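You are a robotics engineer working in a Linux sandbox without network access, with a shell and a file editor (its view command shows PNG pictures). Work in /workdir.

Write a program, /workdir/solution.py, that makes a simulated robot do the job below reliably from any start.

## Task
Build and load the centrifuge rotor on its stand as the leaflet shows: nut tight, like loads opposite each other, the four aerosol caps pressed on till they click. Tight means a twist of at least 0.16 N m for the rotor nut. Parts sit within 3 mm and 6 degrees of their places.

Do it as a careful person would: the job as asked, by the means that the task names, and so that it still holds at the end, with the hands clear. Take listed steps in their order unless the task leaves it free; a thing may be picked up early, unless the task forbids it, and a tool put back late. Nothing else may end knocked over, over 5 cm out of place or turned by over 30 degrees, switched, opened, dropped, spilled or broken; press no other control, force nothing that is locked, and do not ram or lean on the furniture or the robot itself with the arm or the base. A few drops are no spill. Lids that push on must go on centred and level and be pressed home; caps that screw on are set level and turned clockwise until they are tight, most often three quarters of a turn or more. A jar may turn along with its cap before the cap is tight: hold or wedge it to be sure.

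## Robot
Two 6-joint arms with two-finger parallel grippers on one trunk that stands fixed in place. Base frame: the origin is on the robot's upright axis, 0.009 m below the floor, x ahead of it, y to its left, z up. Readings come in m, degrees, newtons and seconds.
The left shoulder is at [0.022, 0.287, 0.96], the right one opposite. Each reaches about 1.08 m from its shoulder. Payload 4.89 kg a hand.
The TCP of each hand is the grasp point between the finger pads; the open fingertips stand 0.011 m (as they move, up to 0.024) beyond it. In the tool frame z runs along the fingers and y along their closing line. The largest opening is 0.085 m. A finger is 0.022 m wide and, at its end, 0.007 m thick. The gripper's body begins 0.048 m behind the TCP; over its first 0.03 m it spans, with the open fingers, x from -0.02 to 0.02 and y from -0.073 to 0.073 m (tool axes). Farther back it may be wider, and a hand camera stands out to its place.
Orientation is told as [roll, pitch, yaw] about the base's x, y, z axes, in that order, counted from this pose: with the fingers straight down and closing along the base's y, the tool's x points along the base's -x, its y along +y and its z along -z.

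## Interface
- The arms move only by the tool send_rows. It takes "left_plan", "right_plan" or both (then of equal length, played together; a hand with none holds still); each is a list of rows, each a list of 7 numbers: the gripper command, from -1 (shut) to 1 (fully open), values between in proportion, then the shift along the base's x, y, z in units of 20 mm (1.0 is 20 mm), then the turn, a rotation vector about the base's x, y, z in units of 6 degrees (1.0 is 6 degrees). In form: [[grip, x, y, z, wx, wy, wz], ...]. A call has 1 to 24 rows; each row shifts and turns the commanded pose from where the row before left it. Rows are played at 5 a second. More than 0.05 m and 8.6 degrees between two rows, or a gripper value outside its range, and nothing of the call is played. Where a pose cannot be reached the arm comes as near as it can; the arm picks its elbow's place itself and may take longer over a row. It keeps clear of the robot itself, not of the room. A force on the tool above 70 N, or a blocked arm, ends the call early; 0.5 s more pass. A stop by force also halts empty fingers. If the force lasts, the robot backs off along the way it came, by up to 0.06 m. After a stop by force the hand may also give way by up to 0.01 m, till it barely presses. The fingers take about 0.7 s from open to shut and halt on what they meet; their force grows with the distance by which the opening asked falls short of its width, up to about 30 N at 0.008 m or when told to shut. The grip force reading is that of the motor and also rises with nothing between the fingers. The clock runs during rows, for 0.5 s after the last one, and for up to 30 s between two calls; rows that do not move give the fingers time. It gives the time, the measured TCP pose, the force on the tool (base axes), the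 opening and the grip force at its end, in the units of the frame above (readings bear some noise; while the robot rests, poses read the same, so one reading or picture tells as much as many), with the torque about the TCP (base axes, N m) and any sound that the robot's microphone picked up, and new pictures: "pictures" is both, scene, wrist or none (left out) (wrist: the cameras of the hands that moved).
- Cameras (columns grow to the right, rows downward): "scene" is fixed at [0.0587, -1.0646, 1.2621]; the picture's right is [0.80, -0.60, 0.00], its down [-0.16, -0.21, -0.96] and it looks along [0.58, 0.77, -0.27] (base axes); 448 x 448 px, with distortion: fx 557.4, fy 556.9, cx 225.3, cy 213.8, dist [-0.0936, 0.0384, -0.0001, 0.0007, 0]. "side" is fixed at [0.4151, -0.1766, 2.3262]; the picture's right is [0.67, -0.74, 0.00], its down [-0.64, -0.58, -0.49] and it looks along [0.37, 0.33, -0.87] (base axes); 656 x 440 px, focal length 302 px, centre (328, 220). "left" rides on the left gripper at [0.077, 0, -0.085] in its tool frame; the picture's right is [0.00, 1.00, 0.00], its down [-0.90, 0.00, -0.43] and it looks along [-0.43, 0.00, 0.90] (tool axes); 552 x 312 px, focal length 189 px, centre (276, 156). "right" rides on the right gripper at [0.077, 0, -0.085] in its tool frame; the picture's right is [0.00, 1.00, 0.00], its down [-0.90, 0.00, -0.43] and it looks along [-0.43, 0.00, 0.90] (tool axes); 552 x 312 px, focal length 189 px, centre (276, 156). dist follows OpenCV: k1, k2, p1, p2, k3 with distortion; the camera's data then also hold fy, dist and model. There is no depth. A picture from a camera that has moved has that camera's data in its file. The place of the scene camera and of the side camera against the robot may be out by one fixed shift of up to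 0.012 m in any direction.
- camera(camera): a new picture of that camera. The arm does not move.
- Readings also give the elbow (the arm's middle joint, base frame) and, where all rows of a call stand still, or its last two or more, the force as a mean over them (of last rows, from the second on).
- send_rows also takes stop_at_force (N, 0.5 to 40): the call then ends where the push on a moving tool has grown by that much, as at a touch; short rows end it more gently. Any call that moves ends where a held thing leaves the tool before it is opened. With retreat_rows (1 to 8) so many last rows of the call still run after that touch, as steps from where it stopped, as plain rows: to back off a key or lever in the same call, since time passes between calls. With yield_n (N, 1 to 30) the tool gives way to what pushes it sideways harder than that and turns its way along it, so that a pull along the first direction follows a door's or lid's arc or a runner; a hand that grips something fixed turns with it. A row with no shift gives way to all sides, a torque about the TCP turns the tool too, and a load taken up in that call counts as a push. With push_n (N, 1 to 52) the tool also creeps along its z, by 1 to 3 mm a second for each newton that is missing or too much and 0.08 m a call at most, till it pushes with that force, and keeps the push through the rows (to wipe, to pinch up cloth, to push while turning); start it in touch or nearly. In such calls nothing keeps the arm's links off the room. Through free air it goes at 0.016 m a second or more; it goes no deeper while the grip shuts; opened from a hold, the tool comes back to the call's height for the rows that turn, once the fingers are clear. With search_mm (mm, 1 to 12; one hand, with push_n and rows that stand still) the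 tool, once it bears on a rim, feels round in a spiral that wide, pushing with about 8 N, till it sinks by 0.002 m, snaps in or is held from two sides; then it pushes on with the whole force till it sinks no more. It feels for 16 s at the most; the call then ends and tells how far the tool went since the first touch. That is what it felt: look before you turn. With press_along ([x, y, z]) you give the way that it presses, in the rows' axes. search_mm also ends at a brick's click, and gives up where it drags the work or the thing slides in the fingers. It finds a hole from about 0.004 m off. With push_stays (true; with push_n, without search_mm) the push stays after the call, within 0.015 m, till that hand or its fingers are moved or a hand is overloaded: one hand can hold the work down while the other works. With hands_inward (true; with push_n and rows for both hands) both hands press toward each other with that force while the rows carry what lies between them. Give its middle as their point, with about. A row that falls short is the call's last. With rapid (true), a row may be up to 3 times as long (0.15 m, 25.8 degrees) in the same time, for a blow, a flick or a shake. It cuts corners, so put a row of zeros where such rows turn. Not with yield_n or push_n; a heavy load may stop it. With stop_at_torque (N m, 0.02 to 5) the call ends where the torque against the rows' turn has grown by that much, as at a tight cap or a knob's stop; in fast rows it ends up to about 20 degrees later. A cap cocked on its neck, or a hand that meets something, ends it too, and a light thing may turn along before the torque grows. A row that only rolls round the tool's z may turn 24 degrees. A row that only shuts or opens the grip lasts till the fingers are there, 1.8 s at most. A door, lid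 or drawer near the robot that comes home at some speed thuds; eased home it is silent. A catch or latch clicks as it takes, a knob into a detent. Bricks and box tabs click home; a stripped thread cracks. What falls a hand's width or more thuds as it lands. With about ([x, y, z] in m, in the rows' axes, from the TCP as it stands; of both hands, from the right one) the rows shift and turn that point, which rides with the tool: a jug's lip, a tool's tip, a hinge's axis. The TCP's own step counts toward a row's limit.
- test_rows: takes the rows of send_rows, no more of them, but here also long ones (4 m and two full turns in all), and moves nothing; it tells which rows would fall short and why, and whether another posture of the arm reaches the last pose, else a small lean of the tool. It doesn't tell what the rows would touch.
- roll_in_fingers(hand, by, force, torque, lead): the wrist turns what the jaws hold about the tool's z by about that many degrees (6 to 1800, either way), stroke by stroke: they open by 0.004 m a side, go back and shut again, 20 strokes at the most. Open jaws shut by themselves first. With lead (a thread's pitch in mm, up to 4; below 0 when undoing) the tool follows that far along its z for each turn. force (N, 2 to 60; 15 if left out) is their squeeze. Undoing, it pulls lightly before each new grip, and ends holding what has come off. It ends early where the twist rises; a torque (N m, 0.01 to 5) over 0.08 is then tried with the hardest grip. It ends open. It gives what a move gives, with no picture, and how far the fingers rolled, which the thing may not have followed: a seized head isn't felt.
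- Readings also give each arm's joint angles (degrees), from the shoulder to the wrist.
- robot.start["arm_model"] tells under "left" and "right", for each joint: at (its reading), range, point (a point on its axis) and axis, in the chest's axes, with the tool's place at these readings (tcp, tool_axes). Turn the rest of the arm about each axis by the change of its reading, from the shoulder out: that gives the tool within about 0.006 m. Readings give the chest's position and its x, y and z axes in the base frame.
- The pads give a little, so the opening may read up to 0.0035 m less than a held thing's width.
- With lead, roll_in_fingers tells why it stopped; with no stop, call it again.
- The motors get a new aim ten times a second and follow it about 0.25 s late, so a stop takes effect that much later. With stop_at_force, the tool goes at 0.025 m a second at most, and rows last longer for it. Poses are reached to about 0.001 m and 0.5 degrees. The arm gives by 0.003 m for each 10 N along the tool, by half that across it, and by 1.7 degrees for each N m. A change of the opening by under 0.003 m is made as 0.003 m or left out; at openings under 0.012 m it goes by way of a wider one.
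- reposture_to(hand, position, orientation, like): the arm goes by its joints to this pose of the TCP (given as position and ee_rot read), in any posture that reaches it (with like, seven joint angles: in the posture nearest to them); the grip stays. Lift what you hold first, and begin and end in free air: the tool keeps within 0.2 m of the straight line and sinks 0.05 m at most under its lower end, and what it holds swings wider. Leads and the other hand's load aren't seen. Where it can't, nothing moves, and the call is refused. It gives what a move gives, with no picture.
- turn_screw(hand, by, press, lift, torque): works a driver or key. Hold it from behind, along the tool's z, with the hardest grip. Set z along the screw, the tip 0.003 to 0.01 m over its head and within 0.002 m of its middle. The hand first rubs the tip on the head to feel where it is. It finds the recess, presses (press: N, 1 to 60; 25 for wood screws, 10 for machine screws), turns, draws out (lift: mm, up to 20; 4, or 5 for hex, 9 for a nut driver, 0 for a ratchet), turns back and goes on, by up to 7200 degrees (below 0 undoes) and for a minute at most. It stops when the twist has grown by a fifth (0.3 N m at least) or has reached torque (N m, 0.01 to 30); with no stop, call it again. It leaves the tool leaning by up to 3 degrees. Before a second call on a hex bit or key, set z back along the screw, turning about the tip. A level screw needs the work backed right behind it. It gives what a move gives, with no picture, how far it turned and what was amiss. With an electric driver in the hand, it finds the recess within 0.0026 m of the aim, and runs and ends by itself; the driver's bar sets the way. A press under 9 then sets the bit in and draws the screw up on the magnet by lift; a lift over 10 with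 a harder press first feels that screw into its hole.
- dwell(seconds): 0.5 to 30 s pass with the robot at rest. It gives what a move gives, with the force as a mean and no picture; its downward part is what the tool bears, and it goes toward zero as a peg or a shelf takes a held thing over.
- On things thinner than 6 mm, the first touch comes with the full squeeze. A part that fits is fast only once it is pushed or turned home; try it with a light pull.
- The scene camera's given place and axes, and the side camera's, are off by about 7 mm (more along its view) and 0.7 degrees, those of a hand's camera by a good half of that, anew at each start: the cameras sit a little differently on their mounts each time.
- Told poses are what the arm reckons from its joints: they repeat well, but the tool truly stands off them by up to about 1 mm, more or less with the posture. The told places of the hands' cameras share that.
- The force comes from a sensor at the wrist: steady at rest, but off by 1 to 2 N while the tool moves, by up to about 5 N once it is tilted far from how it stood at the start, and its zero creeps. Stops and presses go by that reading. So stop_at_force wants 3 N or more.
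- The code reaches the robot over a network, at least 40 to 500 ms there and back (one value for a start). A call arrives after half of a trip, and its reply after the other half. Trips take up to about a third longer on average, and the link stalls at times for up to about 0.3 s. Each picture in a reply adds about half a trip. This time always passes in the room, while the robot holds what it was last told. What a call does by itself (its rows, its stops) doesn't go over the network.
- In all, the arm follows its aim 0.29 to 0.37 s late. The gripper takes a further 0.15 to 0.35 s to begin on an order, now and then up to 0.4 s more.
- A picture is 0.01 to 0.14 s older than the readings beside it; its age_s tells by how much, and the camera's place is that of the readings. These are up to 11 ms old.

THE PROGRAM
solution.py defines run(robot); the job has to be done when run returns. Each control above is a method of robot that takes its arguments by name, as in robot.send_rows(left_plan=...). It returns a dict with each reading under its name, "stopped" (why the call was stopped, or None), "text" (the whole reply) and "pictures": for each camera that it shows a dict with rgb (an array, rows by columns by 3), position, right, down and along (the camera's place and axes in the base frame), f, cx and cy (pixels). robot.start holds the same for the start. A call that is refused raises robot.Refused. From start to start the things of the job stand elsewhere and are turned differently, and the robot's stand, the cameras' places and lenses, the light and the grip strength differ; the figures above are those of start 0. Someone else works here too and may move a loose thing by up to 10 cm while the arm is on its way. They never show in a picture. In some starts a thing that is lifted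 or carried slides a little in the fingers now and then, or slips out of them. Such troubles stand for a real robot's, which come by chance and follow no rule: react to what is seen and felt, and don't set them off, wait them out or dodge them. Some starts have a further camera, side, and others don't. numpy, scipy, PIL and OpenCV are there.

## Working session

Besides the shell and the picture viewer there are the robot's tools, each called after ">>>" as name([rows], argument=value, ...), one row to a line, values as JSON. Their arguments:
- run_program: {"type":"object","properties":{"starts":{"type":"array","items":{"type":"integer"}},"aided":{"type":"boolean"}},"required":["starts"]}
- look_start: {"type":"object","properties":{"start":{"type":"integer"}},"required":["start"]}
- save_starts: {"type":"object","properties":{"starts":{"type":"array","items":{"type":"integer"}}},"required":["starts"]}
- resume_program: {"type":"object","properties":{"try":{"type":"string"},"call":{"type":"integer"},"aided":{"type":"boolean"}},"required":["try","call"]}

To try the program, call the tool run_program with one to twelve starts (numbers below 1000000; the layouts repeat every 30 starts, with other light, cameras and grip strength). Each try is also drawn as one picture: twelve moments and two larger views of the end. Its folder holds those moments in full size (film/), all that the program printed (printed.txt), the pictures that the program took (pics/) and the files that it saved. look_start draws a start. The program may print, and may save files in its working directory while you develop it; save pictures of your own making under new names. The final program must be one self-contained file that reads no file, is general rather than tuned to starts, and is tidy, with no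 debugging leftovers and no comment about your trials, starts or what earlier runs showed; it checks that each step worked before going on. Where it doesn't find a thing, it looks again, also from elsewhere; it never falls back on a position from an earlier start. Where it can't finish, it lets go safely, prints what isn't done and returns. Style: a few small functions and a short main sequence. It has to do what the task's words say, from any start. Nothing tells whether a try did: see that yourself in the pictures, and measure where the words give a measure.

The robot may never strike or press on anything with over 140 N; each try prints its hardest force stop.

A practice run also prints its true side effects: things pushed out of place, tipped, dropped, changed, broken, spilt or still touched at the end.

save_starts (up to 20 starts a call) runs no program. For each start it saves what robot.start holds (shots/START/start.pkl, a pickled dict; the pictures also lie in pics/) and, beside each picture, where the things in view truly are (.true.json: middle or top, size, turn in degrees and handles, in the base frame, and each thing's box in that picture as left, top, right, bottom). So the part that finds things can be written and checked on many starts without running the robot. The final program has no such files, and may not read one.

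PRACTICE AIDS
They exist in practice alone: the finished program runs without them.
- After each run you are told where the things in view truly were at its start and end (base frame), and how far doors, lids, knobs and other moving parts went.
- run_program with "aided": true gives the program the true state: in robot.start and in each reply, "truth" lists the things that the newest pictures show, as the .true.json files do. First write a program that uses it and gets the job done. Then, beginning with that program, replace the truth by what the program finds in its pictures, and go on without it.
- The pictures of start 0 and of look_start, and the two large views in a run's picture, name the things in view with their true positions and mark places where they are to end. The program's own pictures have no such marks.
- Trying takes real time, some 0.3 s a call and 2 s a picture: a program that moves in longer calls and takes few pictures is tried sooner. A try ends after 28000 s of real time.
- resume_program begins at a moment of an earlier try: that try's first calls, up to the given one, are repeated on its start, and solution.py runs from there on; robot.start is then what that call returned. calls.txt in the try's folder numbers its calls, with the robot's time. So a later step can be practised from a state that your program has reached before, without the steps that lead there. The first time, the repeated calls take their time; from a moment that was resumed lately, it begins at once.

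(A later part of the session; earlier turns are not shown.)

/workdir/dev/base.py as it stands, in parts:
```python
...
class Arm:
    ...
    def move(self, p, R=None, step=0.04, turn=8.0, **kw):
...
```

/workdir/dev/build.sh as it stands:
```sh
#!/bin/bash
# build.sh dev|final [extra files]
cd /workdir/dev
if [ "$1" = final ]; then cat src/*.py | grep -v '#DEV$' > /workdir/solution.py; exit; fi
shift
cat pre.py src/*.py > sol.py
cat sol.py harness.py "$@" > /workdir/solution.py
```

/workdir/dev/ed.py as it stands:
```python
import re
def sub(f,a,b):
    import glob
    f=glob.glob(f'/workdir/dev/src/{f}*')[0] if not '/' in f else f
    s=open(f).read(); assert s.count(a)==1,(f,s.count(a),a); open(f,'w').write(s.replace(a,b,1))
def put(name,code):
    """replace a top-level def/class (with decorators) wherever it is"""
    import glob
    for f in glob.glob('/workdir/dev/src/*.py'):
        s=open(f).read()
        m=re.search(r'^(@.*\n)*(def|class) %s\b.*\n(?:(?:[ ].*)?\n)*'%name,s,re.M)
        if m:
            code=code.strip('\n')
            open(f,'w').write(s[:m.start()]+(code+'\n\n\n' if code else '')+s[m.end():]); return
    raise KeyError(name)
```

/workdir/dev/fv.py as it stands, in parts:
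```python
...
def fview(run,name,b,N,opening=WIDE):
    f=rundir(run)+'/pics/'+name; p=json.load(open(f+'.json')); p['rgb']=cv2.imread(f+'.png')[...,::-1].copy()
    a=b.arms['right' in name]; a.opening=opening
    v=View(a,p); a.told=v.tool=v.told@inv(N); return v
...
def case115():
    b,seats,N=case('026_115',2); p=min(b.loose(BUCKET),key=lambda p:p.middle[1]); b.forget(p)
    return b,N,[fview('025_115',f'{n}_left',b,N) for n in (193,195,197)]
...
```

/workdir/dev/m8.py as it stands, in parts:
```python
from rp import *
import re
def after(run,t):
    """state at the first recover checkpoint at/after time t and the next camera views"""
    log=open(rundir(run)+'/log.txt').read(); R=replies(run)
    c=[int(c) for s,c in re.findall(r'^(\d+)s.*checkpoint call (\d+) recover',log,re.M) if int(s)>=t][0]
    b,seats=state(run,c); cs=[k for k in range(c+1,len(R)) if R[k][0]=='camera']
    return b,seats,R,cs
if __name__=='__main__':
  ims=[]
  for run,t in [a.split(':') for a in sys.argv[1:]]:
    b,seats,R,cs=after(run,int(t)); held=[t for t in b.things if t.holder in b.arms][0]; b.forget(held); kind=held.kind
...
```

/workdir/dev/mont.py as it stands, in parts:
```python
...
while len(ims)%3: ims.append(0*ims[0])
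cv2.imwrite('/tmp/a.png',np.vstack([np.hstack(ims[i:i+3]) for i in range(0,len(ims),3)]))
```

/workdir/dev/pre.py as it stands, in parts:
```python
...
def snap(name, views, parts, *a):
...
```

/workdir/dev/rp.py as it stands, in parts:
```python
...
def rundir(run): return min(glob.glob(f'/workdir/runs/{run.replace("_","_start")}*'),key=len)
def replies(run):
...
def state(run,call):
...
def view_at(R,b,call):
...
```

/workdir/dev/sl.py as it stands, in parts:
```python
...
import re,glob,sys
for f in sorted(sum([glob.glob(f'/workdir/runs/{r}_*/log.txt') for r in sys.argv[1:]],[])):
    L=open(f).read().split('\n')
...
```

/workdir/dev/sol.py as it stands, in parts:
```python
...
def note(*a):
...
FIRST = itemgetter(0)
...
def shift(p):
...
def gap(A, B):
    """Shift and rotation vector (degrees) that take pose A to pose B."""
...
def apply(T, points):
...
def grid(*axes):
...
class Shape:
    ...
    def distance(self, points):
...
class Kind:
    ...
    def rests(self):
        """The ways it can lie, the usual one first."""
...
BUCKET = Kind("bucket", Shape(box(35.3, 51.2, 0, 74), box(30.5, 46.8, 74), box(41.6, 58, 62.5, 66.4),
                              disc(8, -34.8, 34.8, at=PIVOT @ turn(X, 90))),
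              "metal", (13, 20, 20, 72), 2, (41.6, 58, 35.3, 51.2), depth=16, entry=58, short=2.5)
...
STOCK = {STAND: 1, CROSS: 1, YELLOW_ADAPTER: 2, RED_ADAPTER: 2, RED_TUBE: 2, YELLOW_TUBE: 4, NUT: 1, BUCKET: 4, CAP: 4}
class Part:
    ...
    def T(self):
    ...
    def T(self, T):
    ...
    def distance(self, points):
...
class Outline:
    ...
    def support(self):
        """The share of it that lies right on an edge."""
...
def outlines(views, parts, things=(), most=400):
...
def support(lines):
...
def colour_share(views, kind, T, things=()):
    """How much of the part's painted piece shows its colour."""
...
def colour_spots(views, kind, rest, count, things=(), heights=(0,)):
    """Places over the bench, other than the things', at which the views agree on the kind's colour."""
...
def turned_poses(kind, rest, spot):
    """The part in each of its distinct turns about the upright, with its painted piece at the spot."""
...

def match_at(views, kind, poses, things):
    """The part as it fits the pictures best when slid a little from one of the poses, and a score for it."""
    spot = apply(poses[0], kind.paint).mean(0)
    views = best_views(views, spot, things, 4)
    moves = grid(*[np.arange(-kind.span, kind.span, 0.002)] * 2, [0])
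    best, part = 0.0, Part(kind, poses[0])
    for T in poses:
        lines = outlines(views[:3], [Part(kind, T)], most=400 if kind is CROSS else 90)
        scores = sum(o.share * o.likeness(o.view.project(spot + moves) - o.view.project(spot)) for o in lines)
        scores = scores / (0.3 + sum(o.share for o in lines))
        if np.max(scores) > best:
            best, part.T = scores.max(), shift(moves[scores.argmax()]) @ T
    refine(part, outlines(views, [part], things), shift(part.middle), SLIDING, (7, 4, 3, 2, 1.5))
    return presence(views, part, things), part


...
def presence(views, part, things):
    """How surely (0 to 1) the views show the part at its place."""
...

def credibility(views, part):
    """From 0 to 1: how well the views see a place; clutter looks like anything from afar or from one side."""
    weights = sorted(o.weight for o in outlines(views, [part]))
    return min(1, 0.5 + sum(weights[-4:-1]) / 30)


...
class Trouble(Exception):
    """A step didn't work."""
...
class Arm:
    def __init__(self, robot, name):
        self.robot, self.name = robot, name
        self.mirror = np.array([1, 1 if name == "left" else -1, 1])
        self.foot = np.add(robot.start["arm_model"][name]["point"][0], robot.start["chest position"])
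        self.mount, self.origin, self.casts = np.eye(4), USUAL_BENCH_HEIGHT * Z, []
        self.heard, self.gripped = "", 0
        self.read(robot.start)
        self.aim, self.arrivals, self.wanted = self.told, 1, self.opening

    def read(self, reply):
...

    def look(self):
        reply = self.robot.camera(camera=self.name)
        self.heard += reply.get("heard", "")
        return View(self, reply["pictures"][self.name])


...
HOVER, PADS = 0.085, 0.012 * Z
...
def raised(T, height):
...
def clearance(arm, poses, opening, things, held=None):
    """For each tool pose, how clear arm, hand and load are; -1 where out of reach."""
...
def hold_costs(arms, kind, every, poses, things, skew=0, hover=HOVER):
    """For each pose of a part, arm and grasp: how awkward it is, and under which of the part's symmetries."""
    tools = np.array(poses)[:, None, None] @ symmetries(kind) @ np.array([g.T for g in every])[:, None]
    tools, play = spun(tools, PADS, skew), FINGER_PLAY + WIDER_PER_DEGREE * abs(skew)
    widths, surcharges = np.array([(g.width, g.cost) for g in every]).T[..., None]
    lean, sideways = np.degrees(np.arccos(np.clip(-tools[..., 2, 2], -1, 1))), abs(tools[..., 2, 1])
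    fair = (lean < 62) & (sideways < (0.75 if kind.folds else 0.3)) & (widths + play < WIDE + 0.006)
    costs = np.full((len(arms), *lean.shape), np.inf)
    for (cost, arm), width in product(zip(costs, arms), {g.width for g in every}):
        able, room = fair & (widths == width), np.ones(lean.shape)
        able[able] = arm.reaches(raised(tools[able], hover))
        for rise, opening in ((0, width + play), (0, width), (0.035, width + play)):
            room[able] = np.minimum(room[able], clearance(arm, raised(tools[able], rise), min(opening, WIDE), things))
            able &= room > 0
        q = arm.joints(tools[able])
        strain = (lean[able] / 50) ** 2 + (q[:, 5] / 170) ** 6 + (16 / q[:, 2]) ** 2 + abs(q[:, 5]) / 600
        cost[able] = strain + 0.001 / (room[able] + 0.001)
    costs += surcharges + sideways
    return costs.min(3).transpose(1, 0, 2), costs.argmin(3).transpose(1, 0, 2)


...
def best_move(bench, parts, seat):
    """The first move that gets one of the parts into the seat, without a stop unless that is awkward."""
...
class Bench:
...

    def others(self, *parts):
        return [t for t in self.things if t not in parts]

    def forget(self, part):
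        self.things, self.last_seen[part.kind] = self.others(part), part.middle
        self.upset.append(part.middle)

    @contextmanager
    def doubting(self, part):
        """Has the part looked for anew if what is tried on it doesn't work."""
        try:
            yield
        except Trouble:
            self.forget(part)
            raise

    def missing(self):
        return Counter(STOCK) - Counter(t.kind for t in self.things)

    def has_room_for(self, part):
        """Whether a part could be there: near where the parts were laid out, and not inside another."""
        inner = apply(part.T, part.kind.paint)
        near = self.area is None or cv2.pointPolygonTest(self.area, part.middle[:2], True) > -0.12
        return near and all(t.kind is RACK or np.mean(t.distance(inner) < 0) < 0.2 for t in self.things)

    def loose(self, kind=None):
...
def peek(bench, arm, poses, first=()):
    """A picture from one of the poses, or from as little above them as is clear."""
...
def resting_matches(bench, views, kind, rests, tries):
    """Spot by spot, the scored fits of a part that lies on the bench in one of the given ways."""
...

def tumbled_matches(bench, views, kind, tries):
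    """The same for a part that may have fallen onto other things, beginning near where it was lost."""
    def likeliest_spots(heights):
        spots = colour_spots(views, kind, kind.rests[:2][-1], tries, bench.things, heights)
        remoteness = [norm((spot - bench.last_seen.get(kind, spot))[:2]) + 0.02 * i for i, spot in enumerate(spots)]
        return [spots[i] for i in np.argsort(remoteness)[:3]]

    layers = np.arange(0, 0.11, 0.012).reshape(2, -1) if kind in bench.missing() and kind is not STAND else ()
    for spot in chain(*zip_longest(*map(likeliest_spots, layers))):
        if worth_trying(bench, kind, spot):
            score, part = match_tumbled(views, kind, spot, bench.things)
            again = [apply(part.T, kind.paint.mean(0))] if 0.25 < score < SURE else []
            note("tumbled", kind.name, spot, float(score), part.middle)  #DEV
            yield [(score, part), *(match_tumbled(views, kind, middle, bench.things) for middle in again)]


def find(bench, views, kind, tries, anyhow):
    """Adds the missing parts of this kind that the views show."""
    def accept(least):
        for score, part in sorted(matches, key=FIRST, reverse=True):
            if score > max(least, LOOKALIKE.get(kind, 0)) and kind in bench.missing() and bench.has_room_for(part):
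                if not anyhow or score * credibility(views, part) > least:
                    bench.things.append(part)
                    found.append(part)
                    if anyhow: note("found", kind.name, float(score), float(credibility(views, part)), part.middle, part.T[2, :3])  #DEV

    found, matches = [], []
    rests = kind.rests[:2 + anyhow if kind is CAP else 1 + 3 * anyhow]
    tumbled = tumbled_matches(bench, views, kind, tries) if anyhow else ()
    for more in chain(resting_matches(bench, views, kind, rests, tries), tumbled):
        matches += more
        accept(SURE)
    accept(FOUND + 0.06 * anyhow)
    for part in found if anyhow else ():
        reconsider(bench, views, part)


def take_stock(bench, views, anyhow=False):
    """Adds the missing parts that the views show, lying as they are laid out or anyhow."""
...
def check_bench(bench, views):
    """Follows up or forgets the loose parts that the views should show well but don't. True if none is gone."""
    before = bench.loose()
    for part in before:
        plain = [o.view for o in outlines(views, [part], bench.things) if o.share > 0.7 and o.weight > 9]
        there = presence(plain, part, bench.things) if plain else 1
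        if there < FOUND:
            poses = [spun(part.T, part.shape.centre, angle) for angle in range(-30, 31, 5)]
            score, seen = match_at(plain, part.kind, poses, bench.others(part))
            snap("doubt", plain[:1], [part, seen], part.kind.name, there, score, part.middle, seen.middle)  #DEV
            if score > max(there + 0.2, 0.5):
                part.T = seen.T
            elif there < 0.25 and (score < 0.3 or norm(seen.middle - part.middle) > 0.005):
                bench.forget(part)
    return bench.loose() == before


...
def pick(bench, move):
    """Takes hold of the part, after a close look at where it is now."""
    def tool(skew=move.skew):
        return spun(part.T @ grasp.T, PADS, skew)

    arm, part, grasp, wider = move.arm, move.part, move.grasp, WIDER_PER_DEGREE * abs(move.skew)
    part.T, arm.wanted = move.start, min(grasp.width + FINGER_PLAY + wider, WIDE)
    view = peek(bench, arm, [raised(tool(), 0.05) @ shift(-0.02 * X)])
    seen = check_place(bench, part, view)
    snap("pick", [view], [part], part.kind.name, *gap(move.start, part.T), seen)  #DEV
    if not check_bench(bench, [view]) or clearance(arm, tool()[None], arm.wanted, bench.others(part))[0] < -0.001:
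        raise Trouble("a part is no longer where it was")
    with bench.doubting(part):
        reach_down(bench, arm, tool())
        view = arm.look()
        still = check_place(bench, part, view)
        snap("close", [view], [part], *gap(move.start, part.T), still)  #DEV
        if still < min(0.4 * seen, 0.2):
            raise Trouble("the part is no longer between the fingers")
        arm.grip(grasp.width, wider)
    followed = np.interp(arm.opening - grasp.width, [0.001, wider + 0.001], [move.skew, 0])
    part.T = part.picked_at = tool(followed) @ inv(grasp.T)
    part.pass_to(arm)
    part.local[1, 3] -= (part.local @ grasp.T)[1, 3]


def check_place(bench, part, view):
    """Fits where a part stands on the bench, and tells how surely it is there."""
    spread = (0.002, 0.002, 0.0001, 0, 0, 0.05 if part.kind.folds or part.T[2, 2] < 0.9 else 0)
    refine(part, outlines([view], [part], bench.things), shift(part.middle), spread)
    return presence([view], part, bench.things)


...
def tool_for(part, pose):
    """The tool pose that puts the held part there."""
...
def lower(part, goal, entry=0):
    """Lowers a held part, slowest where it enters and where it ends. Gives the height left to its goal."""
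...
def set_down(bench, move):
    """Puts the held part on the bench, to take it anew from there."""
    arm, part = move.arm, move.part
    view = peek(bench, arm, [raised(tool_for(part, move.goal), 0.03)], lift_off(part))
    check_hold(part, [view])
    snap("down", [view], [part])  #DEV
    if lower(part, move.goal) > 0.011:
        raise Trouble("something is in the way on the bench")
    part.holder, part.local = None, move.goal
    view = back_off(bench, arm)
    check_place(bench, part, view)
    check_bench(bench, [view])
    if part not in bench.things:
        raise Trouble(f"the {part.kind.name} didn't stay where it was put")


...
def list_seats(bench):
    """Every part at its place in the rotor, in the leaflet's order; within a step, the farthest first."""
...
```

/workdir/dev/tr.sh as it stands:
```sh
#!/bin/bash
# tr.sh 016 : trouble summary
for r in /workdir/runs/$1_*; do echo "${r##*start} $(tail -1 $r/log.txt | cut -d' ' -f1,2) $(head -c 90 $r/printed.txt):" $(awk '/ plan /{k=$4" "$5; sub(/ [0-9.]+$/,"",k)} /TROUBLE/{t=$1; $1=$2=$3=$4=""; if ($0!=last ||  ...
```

```bash
cd /workdir/dev && grep -B4 "no longer between" /workdir/runs/0*/log.txt | grep -E "pick|close|TROUBLE" | cut -c15-150; cat > q19.py <<'EOF'
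from fv import *
b,N,views=case115()
for rest in BUCKET.rests:
    print([(s[:2]*1000).round().astype(int).tolist() for s in colour_spots(views,BUCKET,rest,20,b.things)])
s,p=match_at(views,BUCKET,turned_poses(BUCKET,BUCKET.rests[2],np.array([.987,.067,0])),b.things); note(float(s),p.middle,credibility(views,p),b.has_room_for(p),support(outlines(views,[p],b.things)),colour_share(views,BUCKET,p.T)); b.things.append(p)
for n in (216,219,229,232):
    v=fview('025_115',f'{n}_left',b,N,0.0463); s=check_place(b,p,v); note(n,float(s),float(support(outlines([v],[p],b.things))),colour_share([v],BUCKET,p.T),p.middle)
EOF
python3 q19.py; for r in 013 014 015 016 017 018 019 020 021 022 023 024; do ./tr.sh $r 2>/dev/null | grep "bucket\] SLIP" | sed "s/^/$r /" | cut -c1-200; done
```

```text
011_start30/log.txt-932s cpu27 [113] pick cap [1.4 0.3 0. ] [-0.  -0.  15.5] 0.744
011_start30/log.txt-937s cpu27 [114] close [2.8 2.2 0. ] [  -0.     0.  -423.7] 0.111
011_start30/log.txt:937s cpu27 !! TROUBLE the part is no longer between the fingers
011_start30/log.txt-975s cpu29 [118] pick cap [1.6 1.2 0. ] [  -0.     0.  -443.7] 0.498
011_start30/log.txt-980s cpu29 [119] close [2.3 2.3 0. ] [  -0.     0.  -383.4] 0.0633
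011_start30/log.txt:980s cpu29 !! TROUBLE the part is no longer between the fingers
011_start34/log.txt-66s cpu7 [2] pick cross [0.5 0.4 0. ] [ 0.  0. -4.] 0.732
011_start34/log.txt-70s cpu8 [3] close [0.8 0.1 0. ] [ 0.  0. -4.] 0.0821
011_start34/log.txt:70s cpu8 !! TROUBLE the part is no longer between the fingers
012_start41/log.txt-74s cpu9 [2] pick cross [0.6 0.5 0. ] [  0.    0.  -53.7] 0.625
012_start41/log.txt-77s cpu9 [3] close [0.3 0.9 0. ] [   0.     0.  -409.1] 0.094
012_start41/log.txt:77s cpu9 !! TROUBLE the part is no longer between the fingers
018_start71/log.txt-94s cpu17 [2] pick cross [0.5 0.3 0. ] [  0.    0.  -49.5] 0.683
018_start71/log.txt-99s cpu17 [3] close [0.7 0.5 0. ] [  0.    0.  637.7] 0.0234
018_start71/log.txt:99s cpu17 !! TROUBLE the part is no longer between the fingers
023_start86/log.txt-941s cpu53 [120] pick cap [ 0.1 -0.1  0. ] [  -0.    -0.  -132.3] 0.851
023_start86/log.txt-945s cpu53 [121] close [0.2 0.2 0. ] [  -0.    -0.  -472.2] 0
023_start86/log.txt:945s cpu53 !! TROUBLE the part is no longer between the fingers
023_start90/log.txt-97s cpu17 [8] pick nut [ 0.1  0.4 -0. ] [0. 0. 0.] 0.815
023_start90/log.txt-101s cpu17 [9] close [0.5 0.8 0. ] [0. 0. 0.] 0
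023_start90/log.txt:101s cpu17 !! TROUBLE the part is no longer between the fingers
023_start90/log.txt-115s cpu19 [11] pick nut [-0.6 -0.5 -0. ] [0. 0. 0.] 0.979
023_start90/log.txt-118s cpu19 [12] close [-0.6 -0.5 -0. ] [0. 0. 0.] 0
023_start90/log.txt:118s cpu19 !! TROUBLE the part is no longer between the fingers
024_start109/log.txt-414s cpu20 [37] pick bucket [-0.8 -0.1 -0. ] [  0.    0.  -73.5] 0.674
024_start109/log.txt-418s cpu20 [38] close [-1.1 -0.  -0. ] [  0.   0. 171.] 0.00603
024_start109/log.txt:418s cpu20 !! TROUBLE the part is no longer between the fingers
024_start99/log.txt-124s cpu13 [8] pick nut [-0.2  0.3  0. ] [0. 0. 0.] 0.848
024_start99/log.txt-129s cpu13 [9] close [-0.8 -0.1  0. ] [0. 0. 0.] 0
024_start99/log.txt:129s cpu13 !! TROUBLE the part is no longer between the fingers
[[1065, 120], [1060, -90], [1085, 440], [1175, 435], [1085, 100], [960, 65], [1050, -65], [1175, 165], [1120, 445], [615, -205], [1075, 145], [880, 450], [1175, 475], [1055, 435], [1140, -70], [1130, 70], [810, 435], [1140, 175], [950, 90], [1025, -25]]
[[1080, 120], [1070, -100], [1105, 110], [965, 65], [1090, -125], [985, 440], [1135, 495], [795, 440], [1055, 110], [1175, 440], [865, 435], [1060, -75], [925, 440], [1085, 465], [1175, 500], [1090, 145], [595, -285], [960, 95], [1030, 450], [990, 45]]
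[[1075, 120], [1070, -100], [1110, 460], [960, 65], [1095, 100], [1055, -70], [1175, 460], [1175, 170], [1050, 130], [1070, 450], [600, -230], [805, 455], [955, 95], [1135, 450], [1085, 145], [555, -240], [1160, -80], [990, 50], [605, -130], [1160, 200]]
[[1075, 120], [1070, -110], [1095, 100], [1105, 465], [965, 60], [1060, -75], [1165, 175], [1150, 465], [1070, 455], [1085, 145], [595, -245], [955, 90], [805, 470], [1035, -40], [885, 480], [1165, -85], [1175, 130], [545, -250], [1005, 45], [1145, 55]]
0.75 [984.9  75.6  32.2] 1 True 0.75 0.84
216 0.697 0.747 0.667 [985.3  75.4  32.2]
219 0.115 0.736 0.111 [985.4  75.3  32.2]
229 0.699 0.749 0.667 [985.1  75.1  32.2]
232 0.0746 0.719 0.0741 [985.6  74.8  32.2]
018 70 1022s cpu64 Done.: 403s [bucket] SLIP;
018 71 1361s cpu80 Done.: 99s [cross] gone; 413s [bucket] SLIP; 834s [cap] SLIP; 866s [cap] moved; 1170s [cap] the cap doesn't go in;
019 67 1328s cpu377 Gave up: the fingers met something on their way down. Not done: bucket, yellow adapter, ye: 120s [] resumed; 279s [cross] SLIP; 554s [cross] no cross is to be seen; 1032s [bucket] 
```

```bash
cd /workdir/dev && cat > q20.py <<'EOF'
from fv import *
import collections
sol.note=lambda *a:None
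D=collections.defaultdict(list); ims=[]
runs=['018_71']+[os.path.basename(d).replace('start','') for r in ('023','024') for d in sorted(glob.glob(f'/workdir/runs/{r}_*'))]
for run in runs:
    L=open(rundir(run)+'/log.txt').read().split('\n'); R=replies(run)
    for i,l in enumerate(L):
        if '] close' not in l: continue
        c=next(int(m[1]) for k in L[i::-1] if (m:=re.search(r' #(\d+) ',k)))+1
        c0=next(k for k in range(c-1,0,-1) if R[k][0]=='camera')
        b,_=state(run,c); v0,v=view_at(R,b,c0),view_at(R,b,c)
        tcp=apply(v.arm.T,PADS); p=min(b.loose(),key=lambda p:p.distance(tcp))
        if p.distance(tcp)>0.01: continue
        s0=check_place(b,p,v0); e0=support(outlines([v0],[p],b.things))
        if s0<0.3: continue
        s=check_place(b,p,v); e=support(outlines([v],[p],b.things)); gone='no longer between' in L[i+1]
        if gone or e<0.35: print(run,c,p.kind.name,'GONE'*gone,np.round([s0,s,e0,e],2)); ims.append(v.rgb[::-1,::-1,::-1])
        if not gone: D[p.kind.name].append((s,e,e/e0))
for k,x in D.items(): print(k,len(x),np.min(x,0).round(2),np.percentile(x,5,0).round(2))
while len(ims)%3: ims.append(0*ims[0])
cv2.imwrite('/tmp/a.png',np.vstack([np.hstack(ims[i:i+3]) for i in range(0,min(12,len(ims)),3)]))
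EOF
timeout 550 python3 q20.py
```

```text
018_71 43 cross GONE [0.73 0.04 0.73 0.11]Traceback (most recent call last):
  File "/workdir/dev/q20.py", line 13, in <module>
    tcp=apply(v.arm.T,PADS); p=min(b.loose(),key=lambda p:p.distance(tcp))
                               ~~~^^^^^^^^^^^^^^^^^^^^^^^^^^^^^^^^^^^^^^^^
ValueError: min() iterable argument is empty
```

View /tmp/a.png

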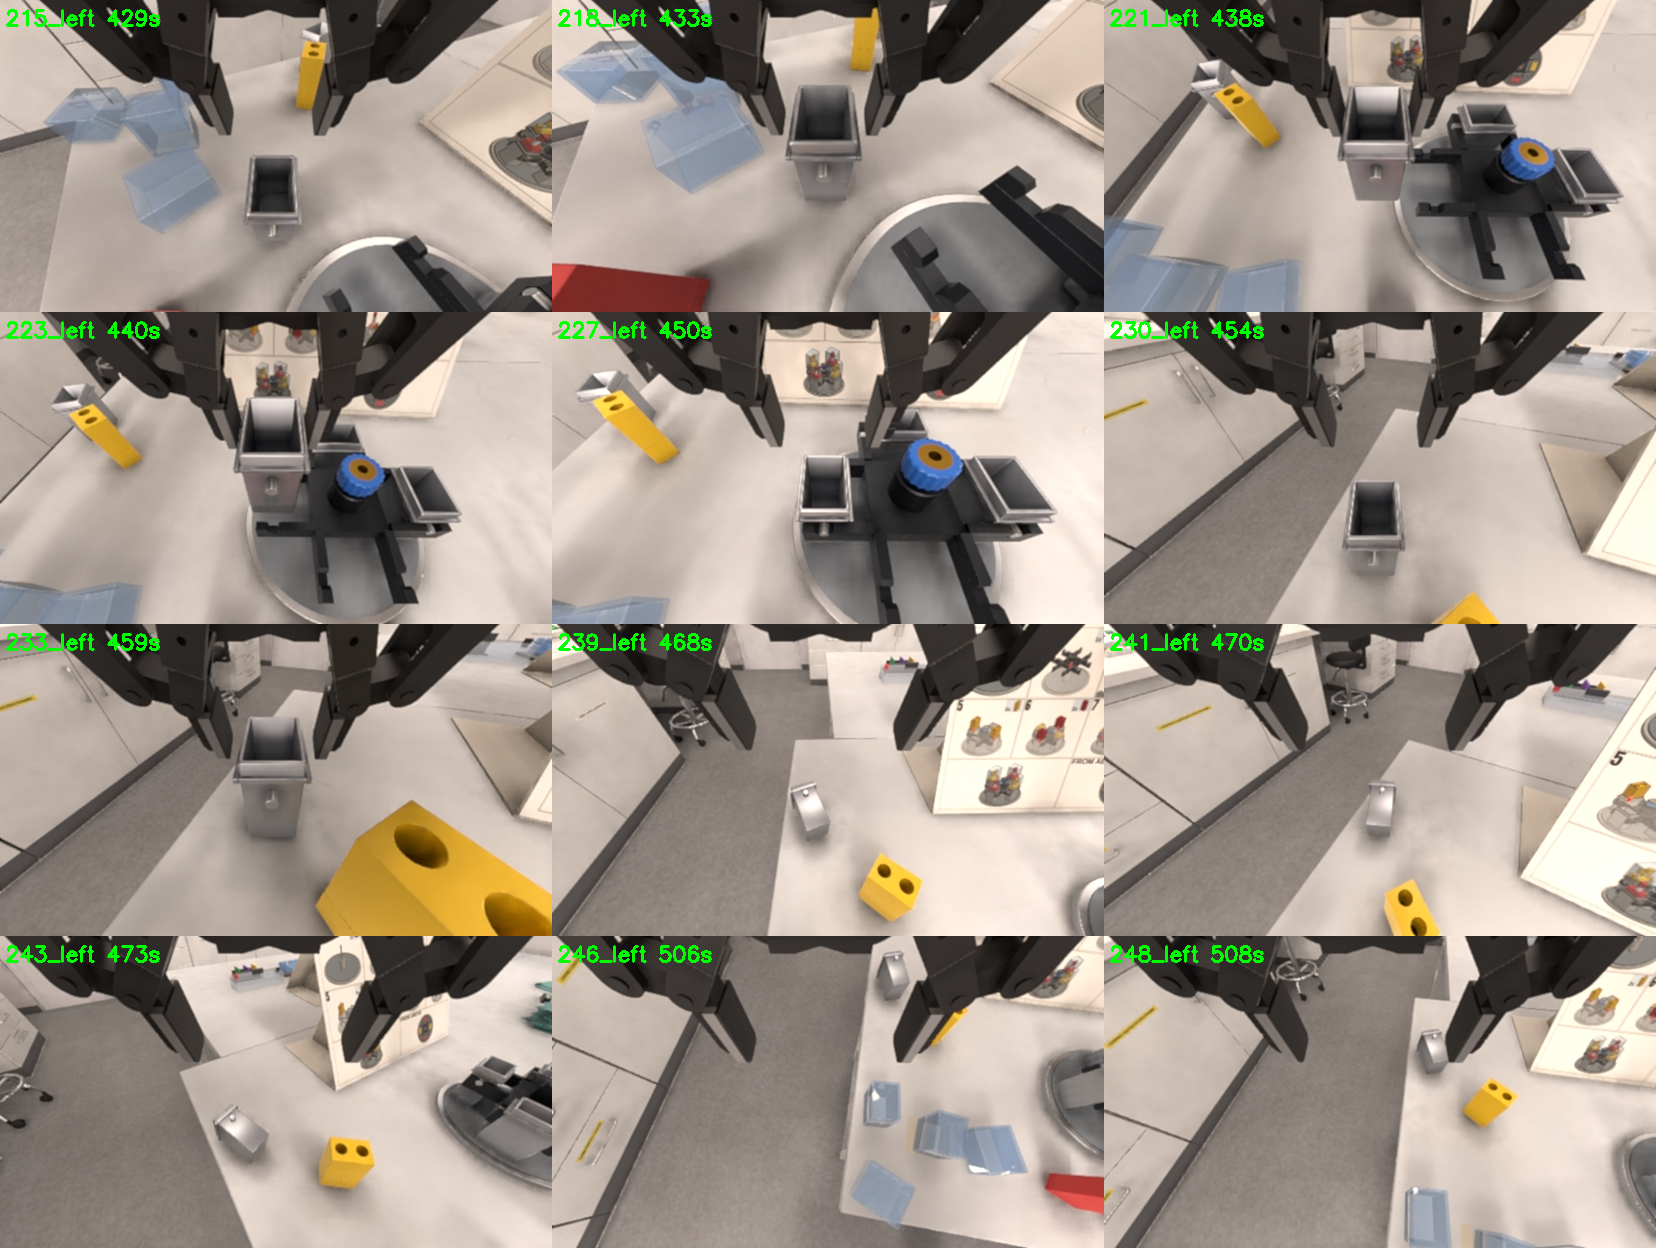

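```bash
cd /workdir/dev && sed -i 's/p=min(b.loose(),key=lambda p:p.distance(tcp))/p=min(b.loose() or [b.stand],key=lambda p:p.distance(tcp))/' q20.py && timeout 550 python3 q20.py
```

```text
018_71 43 cross GONE [0.73 0.04 0.73 0.11]
023_87 369 cap  [0.64 0.29 0.64 0.29]
023_97 386 cap  [0.59 0.32 0.59 0.32]
024_100 350 cap  [0.6  0.35 0.6  0.35]
cross 27 [0.55 0.55 0.84] [0.61 0.61 0.91]
nut 25 [0.71 0.71 0.88] [0.71 0.71 0.89]
bucket 102 [0.61 0.61 0.88] [0.72 0.72 0.94]
yellow adapter 63 [0.79 0.79 0.82] [0.88 0.88 0.93]
red adapter 52 [0.67 0.67 0.81] [0.83 0.83 0.93]
red tube 48 [0.69 0.69 0.81] [0.72 0.72 0.85]
yellow tube 99 [0.44 0.44 0.84] [0.76 0.76 0.9 ]
cap 105 [0.29 0.29 0.42] [0.37 0.37 0.54]
```

```bash
cd /workdir/dev && sed -i "s/state(run,c);/state(run,c-1);/; s/^runs=.*/runs=['023_86','023_90','024_109','024_99','012_41']/" q20.py && timeout 550 python3 q20.py 2>&1 | grep -i "gone\|error"
```

```text
023_86 404 cap GONE [0.85 0.   0.85 0.04]
023_90 53 nut GONE [0.82 0.   0.82 0.08]
023_90 65 nut GONE [0.98 0.   0.98 0.  ]
024_109 179 bucket GONE [0.68 0.01 0.68 0.06]
024_99 59 nut GONE [0.85 0.   0.85 0.19]
012_41 43 cross GONE [0.68 0.11 0.68 0.15]
```

View /tmp/a.png

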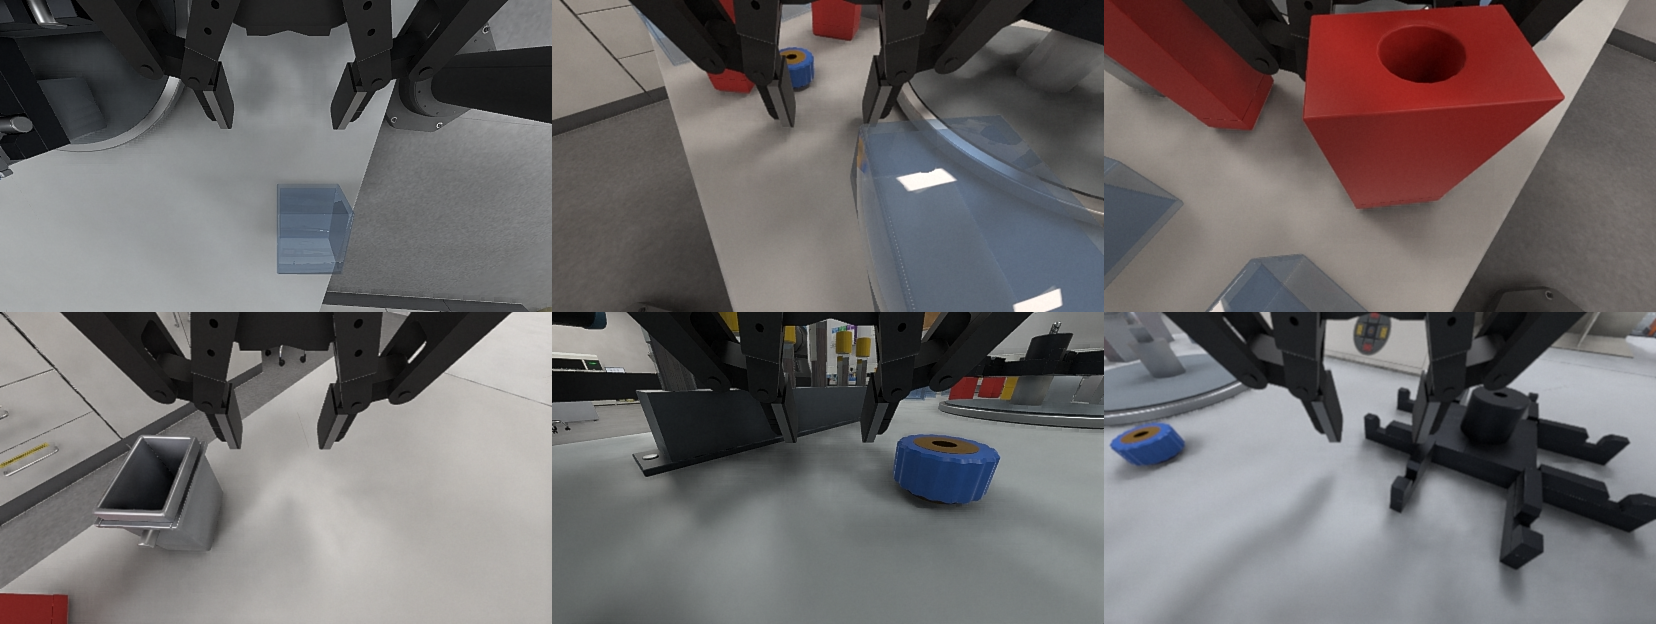

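```bash
cd /workdir/dev && cat > /tmp/e.py <<'EOF'
import sys; sys.path.insert(0,'/workdir/dev')
from ed import *
sub('4_','''def credibility(views, part):''','''def still_there(views, part, things):
    """As presence, for a part that was found before: clear edges alone will do, and hidden it counts as there."""
    lines = outlines(views, [part], things)
    return max(presence(views, part, things), support(lines) - 0.2) if lines else 1


def credibility(views, part):''')
sub('8_','''    return presence([view], part, bench.things)
''','''    return still_there([view], part, bench.things)
''')
sub('7_','there = presence(plain, part, bench.things) if plain else 1','there = still_there(plain, part, bench.things)')
sub('4_','def match_at(views, kind, poses, things):','def match_at(views, kind, poses, things, span=0):')
sub('4_','''    moves = grid(*[np.arange(-kind.span, kind.span, 0.002)] * 2, [0])
''','''    span = max(span, kind.span)
    moves = grid(*[np.arange(-span, span, 0.002)] * 2, [0])
''')
sub('7_','''def tumbled_matches(bench, views, kind, tries):''','''def nearby_matches(bench, views, kind):
    """The same tile by tile around where the part was lost, as its colour may not stand out there."""
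    for offset in sorted(grid(*[np.arange(-2, 3) * 0.06] * 2, [0]), key=norm)[:21] if kind in bench.last_seen else ():
        spot = bench.last_seen[kind] + offset
        yield [match_at(views, kind, turned_poses(kind, rest, spot), bench.things, 0.034)
               for rest in kind.rests if kind in bench.missing()]


def tumbled_matches(bench, views, kind, tries):''')
sub('7_','''    tumbled = tumbled_matches(bench, views, kind, tries) if anyhow else ()
    for more in chain(resting_matches(bench, views, kind, rests, tries), tumbled):''','''    further = (nearby_matches(bench, views, kind), tumbled_matches(bench, views, kind, tries)) if anyhow else ()
    for more in chain(resting_matches(bench, views, kind, rests, tries), *further):''')
EOF
python3 /tmp/e.py && ./build.sh dev && cat > q21.py <<'EOF'
from fv import *
from m8 import after
def show(name,b,views,kind):
    t0=time.time(); ms=[m for more in nearby_matches(b,views,kind) for m in more]; t=time.time()-t0
    ms=sorted([(s*credibility(views,p),p) for s,p in ms if s>0.25 and b.has_room_for(p)],key=FIRST,reverse=True)
    out=[]
    for s,p in ms:
        if all(norm(p.middle-q.middle)>0.04 for _,q in out): out.append((s,p))
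    print(name,kind.name,round(t),[(round(float(s),2),(p.middle*1000).round().astype(int).tolist()) for s,p in out[:3]],flush=True)
if __name__=='__main__':
  if len(sys.argv)==1:
    for f in (case115,case119):
        b,N,views=f(); show(f.__name__,b,views,BUCKET)
        t0=time.time(); take_stock(b,views,True); print(round(time.time()-t0))
  for run,t in [a.split(':') for a in sys.argv[1:]]:
    b,seats,R,cs=after(run,int(t)); held=[t for t in b.things if t.holder in b.arms][0]; b.forget(held)
    views=[view_at(R,b,c) for c in cs[:3]]
    show(run,b,views,held.kind)
    if held.kind is not BUCKET:
        STOCK[BUCKET]=5; b.last_seen[BUCKET]=held.middle; show('   ',b,views,BUCKET); STOCK[BUCKET]=4
EOF
(timeout 570 python3 q21.py 024_104:504 024_93:131 024_93:176 024_93:848 024_98:868 023_92:607 023_95:704 023_96:629 > /tmp/o1.txt 2>&1 &  timeout 200 python3 q21.py; timeout 360 python3 q21.py 018_70:400 018_71:410 015_42:450 026_115:450 026_115:500 021_80:80 2>&1; wait; cat /tmp/o1.txt)
```

```text
case115 bucket 16 [(0.75, [985, 76, 32]), (0.44, [1079, 117, 37]), (0.35, [1003, 18, 37])]
found bucket 0.75 1 [984.9  75.6  32.2] [  0.  981.6 190.8]
rivals bucket 0.75 0.367 0.38 0.754 0.34
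7
case119 bucket 15 [(0.76, [1060, 423, 32]), (0.37, [1100, 439, 32]), (0.18, [908, 484, 37])]
found bucket 0.765 1 [1060.3  423.1   32.2] [  0.  981.6 190.8]
rivals bucket 0.765 0.326 0.406 0.764 0.33
8
018_70 bucket 15 [(0.74, [882, 184, 37]), (0.36, [1074, 67, 37]), (0.33, [869, 145, 32])]
018_71 bucket 15 [(0.75, [844, 278, 37]), (0.29, [876, 164, 32]), (0.2, [801, 151, 37])]
015_42 bucket 14 [(0.79, [915, 221, 32]), (0.32, [859, 110, 32]), (0.3, [867, 242, 32])]
026_115 yellow adapter 15 [(0.82, [954, -79, 14])]
    bucket 13 [(0.44, [877, 1, 32]), (0.39, [1082, -89, 32]), (0.32, [1028, -66, 32])]
026_115 yellow adapter 13 [(0.67, [891, -185, 14])]
    bucket 12 [(0.39, [694, -210, 20]), (0.31, [882, -62, 37]), (0.3, [783, -66, 37])]
021_80 cross 13 [(0.45, [912, -224, 23])]
    bucket 14 [(0.4, [850, -217, 20]), (0.35, [963, -288, 20]), (0.33, [973, -222, 37])]
024_104 yellow adapter 15 [(0.74, [981, 209, 14])]
    bucket 13 []
024_93 yellow adapter 15 [(0.97, [1053, 136, 42])]
    bucket 11 [(0.49, [1114, 319, 37]), (0.31, [1132, 259, 20]), (0.28, [1060, 294, 37])]
024_93 yellow adapter 15 [(0.95, [1043, 281, 42]), (0.26, [867, 402, 14])]
    bucket 12 [(0.46, [1118, 321, 37]), (0.38, [1100, 390, 20]), (0.32, [951, 233, 32])]
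024_93 cap 10 [(0.81, [893, 378, 34])]
    bucket 13 [(0.55, [892, 375, 37]), (0.44, [883, 244, 37]), (0.34, [934, 253, 32])]
024_98 yellow tube 11 [(0.66, [826, -289, 8])]
    bucket 14 [(0.33, [708, -294, 37]), (0.32, [843, -135, 32]), (0.23, [689, -330, 37])]
023_92 red adapter 13 [(0.94, [813, 188, 42])]
    bucket 13 [(0.34, [909, 100, 32]), (0.33, [820, 87, 37]), (0.22, [735, 255, 37])]
023_95 yellow tube 8 [(0.54, [703, -69, 8])]
    bucket 11 [(0.34, [684, -92, 20]), (0.32, [802, -17, 32]), (0.28, [890, 9, 32])]
023_96 red adapter 14 [(0.51, [652, 272, 22])]
    bucket 15 [(0.26, [585, 282, 32]), (0.25, [622, 165, 37]), (0.24, [608, 212, 37])]
```

```bash
cd /workdir/dev && cat > /tmp/e.py <<'EOF'
import sys; sys.path.insert(0,'/workdir/dev')
from ed import *
sub('5_','''        self.heard, self.gripped = "", 0
''','''        self.heard, self.gripped, self.failed_poses = "", 0, []
''')
sub('5_','''    def look(self):''','''    @contextmanager
    def trying(self, tool):
        """Notes the tool pose if what is tried there doesn't work, so that the next try is another."""
        self.failed_poses.append(tool)
        yield
        self.failed_poses.pop()

    def reluctance(self, tools):
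        return sum(2 * np.exp(-norm((tools - T) * [1, 1, 1, 30], axis=(1, 2)) ** 2) for T in self.failed_poses)

    def look(self):''')
sub('6_','cost[able] = strain + 0.001 / (room[able] + 0.001)','cost[able] = strain + 0.001 / (room[able] + 0.001) + arm.reluctance(tools[able])')
sub('8_','''    view = peek(bench, arm, [raised(tool(), 0.05) @ shift(-0.02 * X)])
    seen = check_place(bench, part, view)
    snap("pick", [view], [part], part.kind.name, *gap(move.start, part.T), seen)  #DEV
    if not check_bench(bench, [view]) or clearance(arm, tool()[None], arm.wanted, bench.others(part))[0] < -0.001:
        raise Trouble("a part is no longer where it was")
    with bench.doubting(part):
''','''    with arm.trying(tool()):
        view = peek(bench, arm, [raised(tool(), 0.05) @ shift(-0.02 * X)])
        seen = check_place(bench, part, view)
        snap("pick", [view], [part], part.kind.name, *gap(move.start, part.T), seen)  #DEV
        if not check_bench(bench, [view]) or clearance(arm, tool()[None], arm.wanted, bench.others(part))[0] < -0.001:
            raise Trouble("a part is no longer where it was")
    with arm.trying(tool()), bench.doubting(part):
''')
sub('8_','''    if lower(part, move.goal) > 0.011:
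        raise Trouble("something is in the way on the bench")
''','''    with arm.trying(tool_for(part, move.goal)):
        if lower(part, move.goal) > 0.011:
            raise Trouble("something is in the way on the bench")
''')
EOF
python3 /tmp/e.py && ./build.sh dev && cat > q22.py <<'EOF'
from fv import *
for f,i in ((case115,2),(case119,3)):
    b,N,views=f(); take_stock(b,views,True); p=min(b.loose(BUCKET),key=lambda p:p.T[2,2]); 
    seats=list_seats(b); seat=[s for s in seats if s.kind is BUCKET][3]
    for k in range(5):
        m=best_move(b,[p],seat); m.arm.failed_poses.append(m.start@m.grasp.T)
EOF
python3 q22.py; grep -n "def load_state" -A12 pre.py | cut -c1-170
```

```text
found bucket 0.75 1 [984.9  75.6  32.2] [  0.  981.6 190.8]
rivals bucket 0.75 0.367 0.38 0.754 0.34
plan bucket 10.9 left (35, 120, 0) [972.8 109.8  25.1] [633.5 -61.8  25.1] False
plan bucket 11 left (74, -20, 0) [972.8 109.8  25.1] [696.5 -98.2  25.1] False
plan bucket 11.4 left (35, -120, 0) [972.8 109.8  25.1] [633.5 -98.2  25.1] False
plan bucket 11.8 left (42, 120, 0) [972.8 109.8  25.1] [633.5 -61.8  25.1] False
plan bucket 12.2 left (42, -120, 0) [972.8 109.8  25.1] [683.2 -48.5  25.1] False
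found bucket 0.765 1 [1060.3  423.1   32.2] [  0.  981.6 190.8]
rivals bucket 0.765 0.326 0.406 0.764 0.33
plan bucket 11.2 left (35, -100, 0) [1026.6  409.4   25.1] [830.  258.7  25.1] False
plan bucket 11.3 left (42, 120, 0) [1026.6  409.4   25.1] [ 781.8 -123.5   25.1] False
plan bucket 12.3 left (42, -120, 0) [1026.6  409.4   25.1] [830.  258.7  25.1] False
plan bucket 13.3 left (42, 120, 0) [1026.6  409.4   25.1] [ 781.8 -123.5   25.1] False
plan bucket 13.4 left (35, -100, 0) [1026.6  409.4   25.1] [830.  258.7  25.1] False
34:def load_state(bench, f):
35-    d = pickle.loads(f) if isinstance(f, bytes) else pickle.load(open(f, "rb")); every = [Part(kinds()[r[0]], r[1]) for r in d["rows"]]
36-    for p, r in zip(every, d["rows"]): p.holder = None if r[2] is None else bench.arms[r[2] == "right"] if isinstance(r[2], str) else every[r[2]]; vars(p).update(r[3])
37-    bench.things, bench.area = every[:d["n"]], d["area"]; bench.stand = next(t for t in every if t.kind is STAND)
38-    for a, v in zip(bench.arms, d["arms"]): vars(a).update(v)
39-    bench.upset, bench.ckname = d.get("upset", []), d.get("name")
40-    bench.last_seen = {kinds()[k]: v for k, v in d.get("last", {}).items()}
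41-    return [every[i] for i in d["seats"]]
42-CK = None
43-def restore(bench):
44-    st = bench.arms[0].robot.start
45-    if st["time"] < 1: return None
46-    note("restoring", pickle.loads(CK)["time"], st["time"], *[a.told[:3, 3] - v["told"][:3, 3] for a, v in zip(bench.arms, pickle.loads(CK)["arms"])])
```

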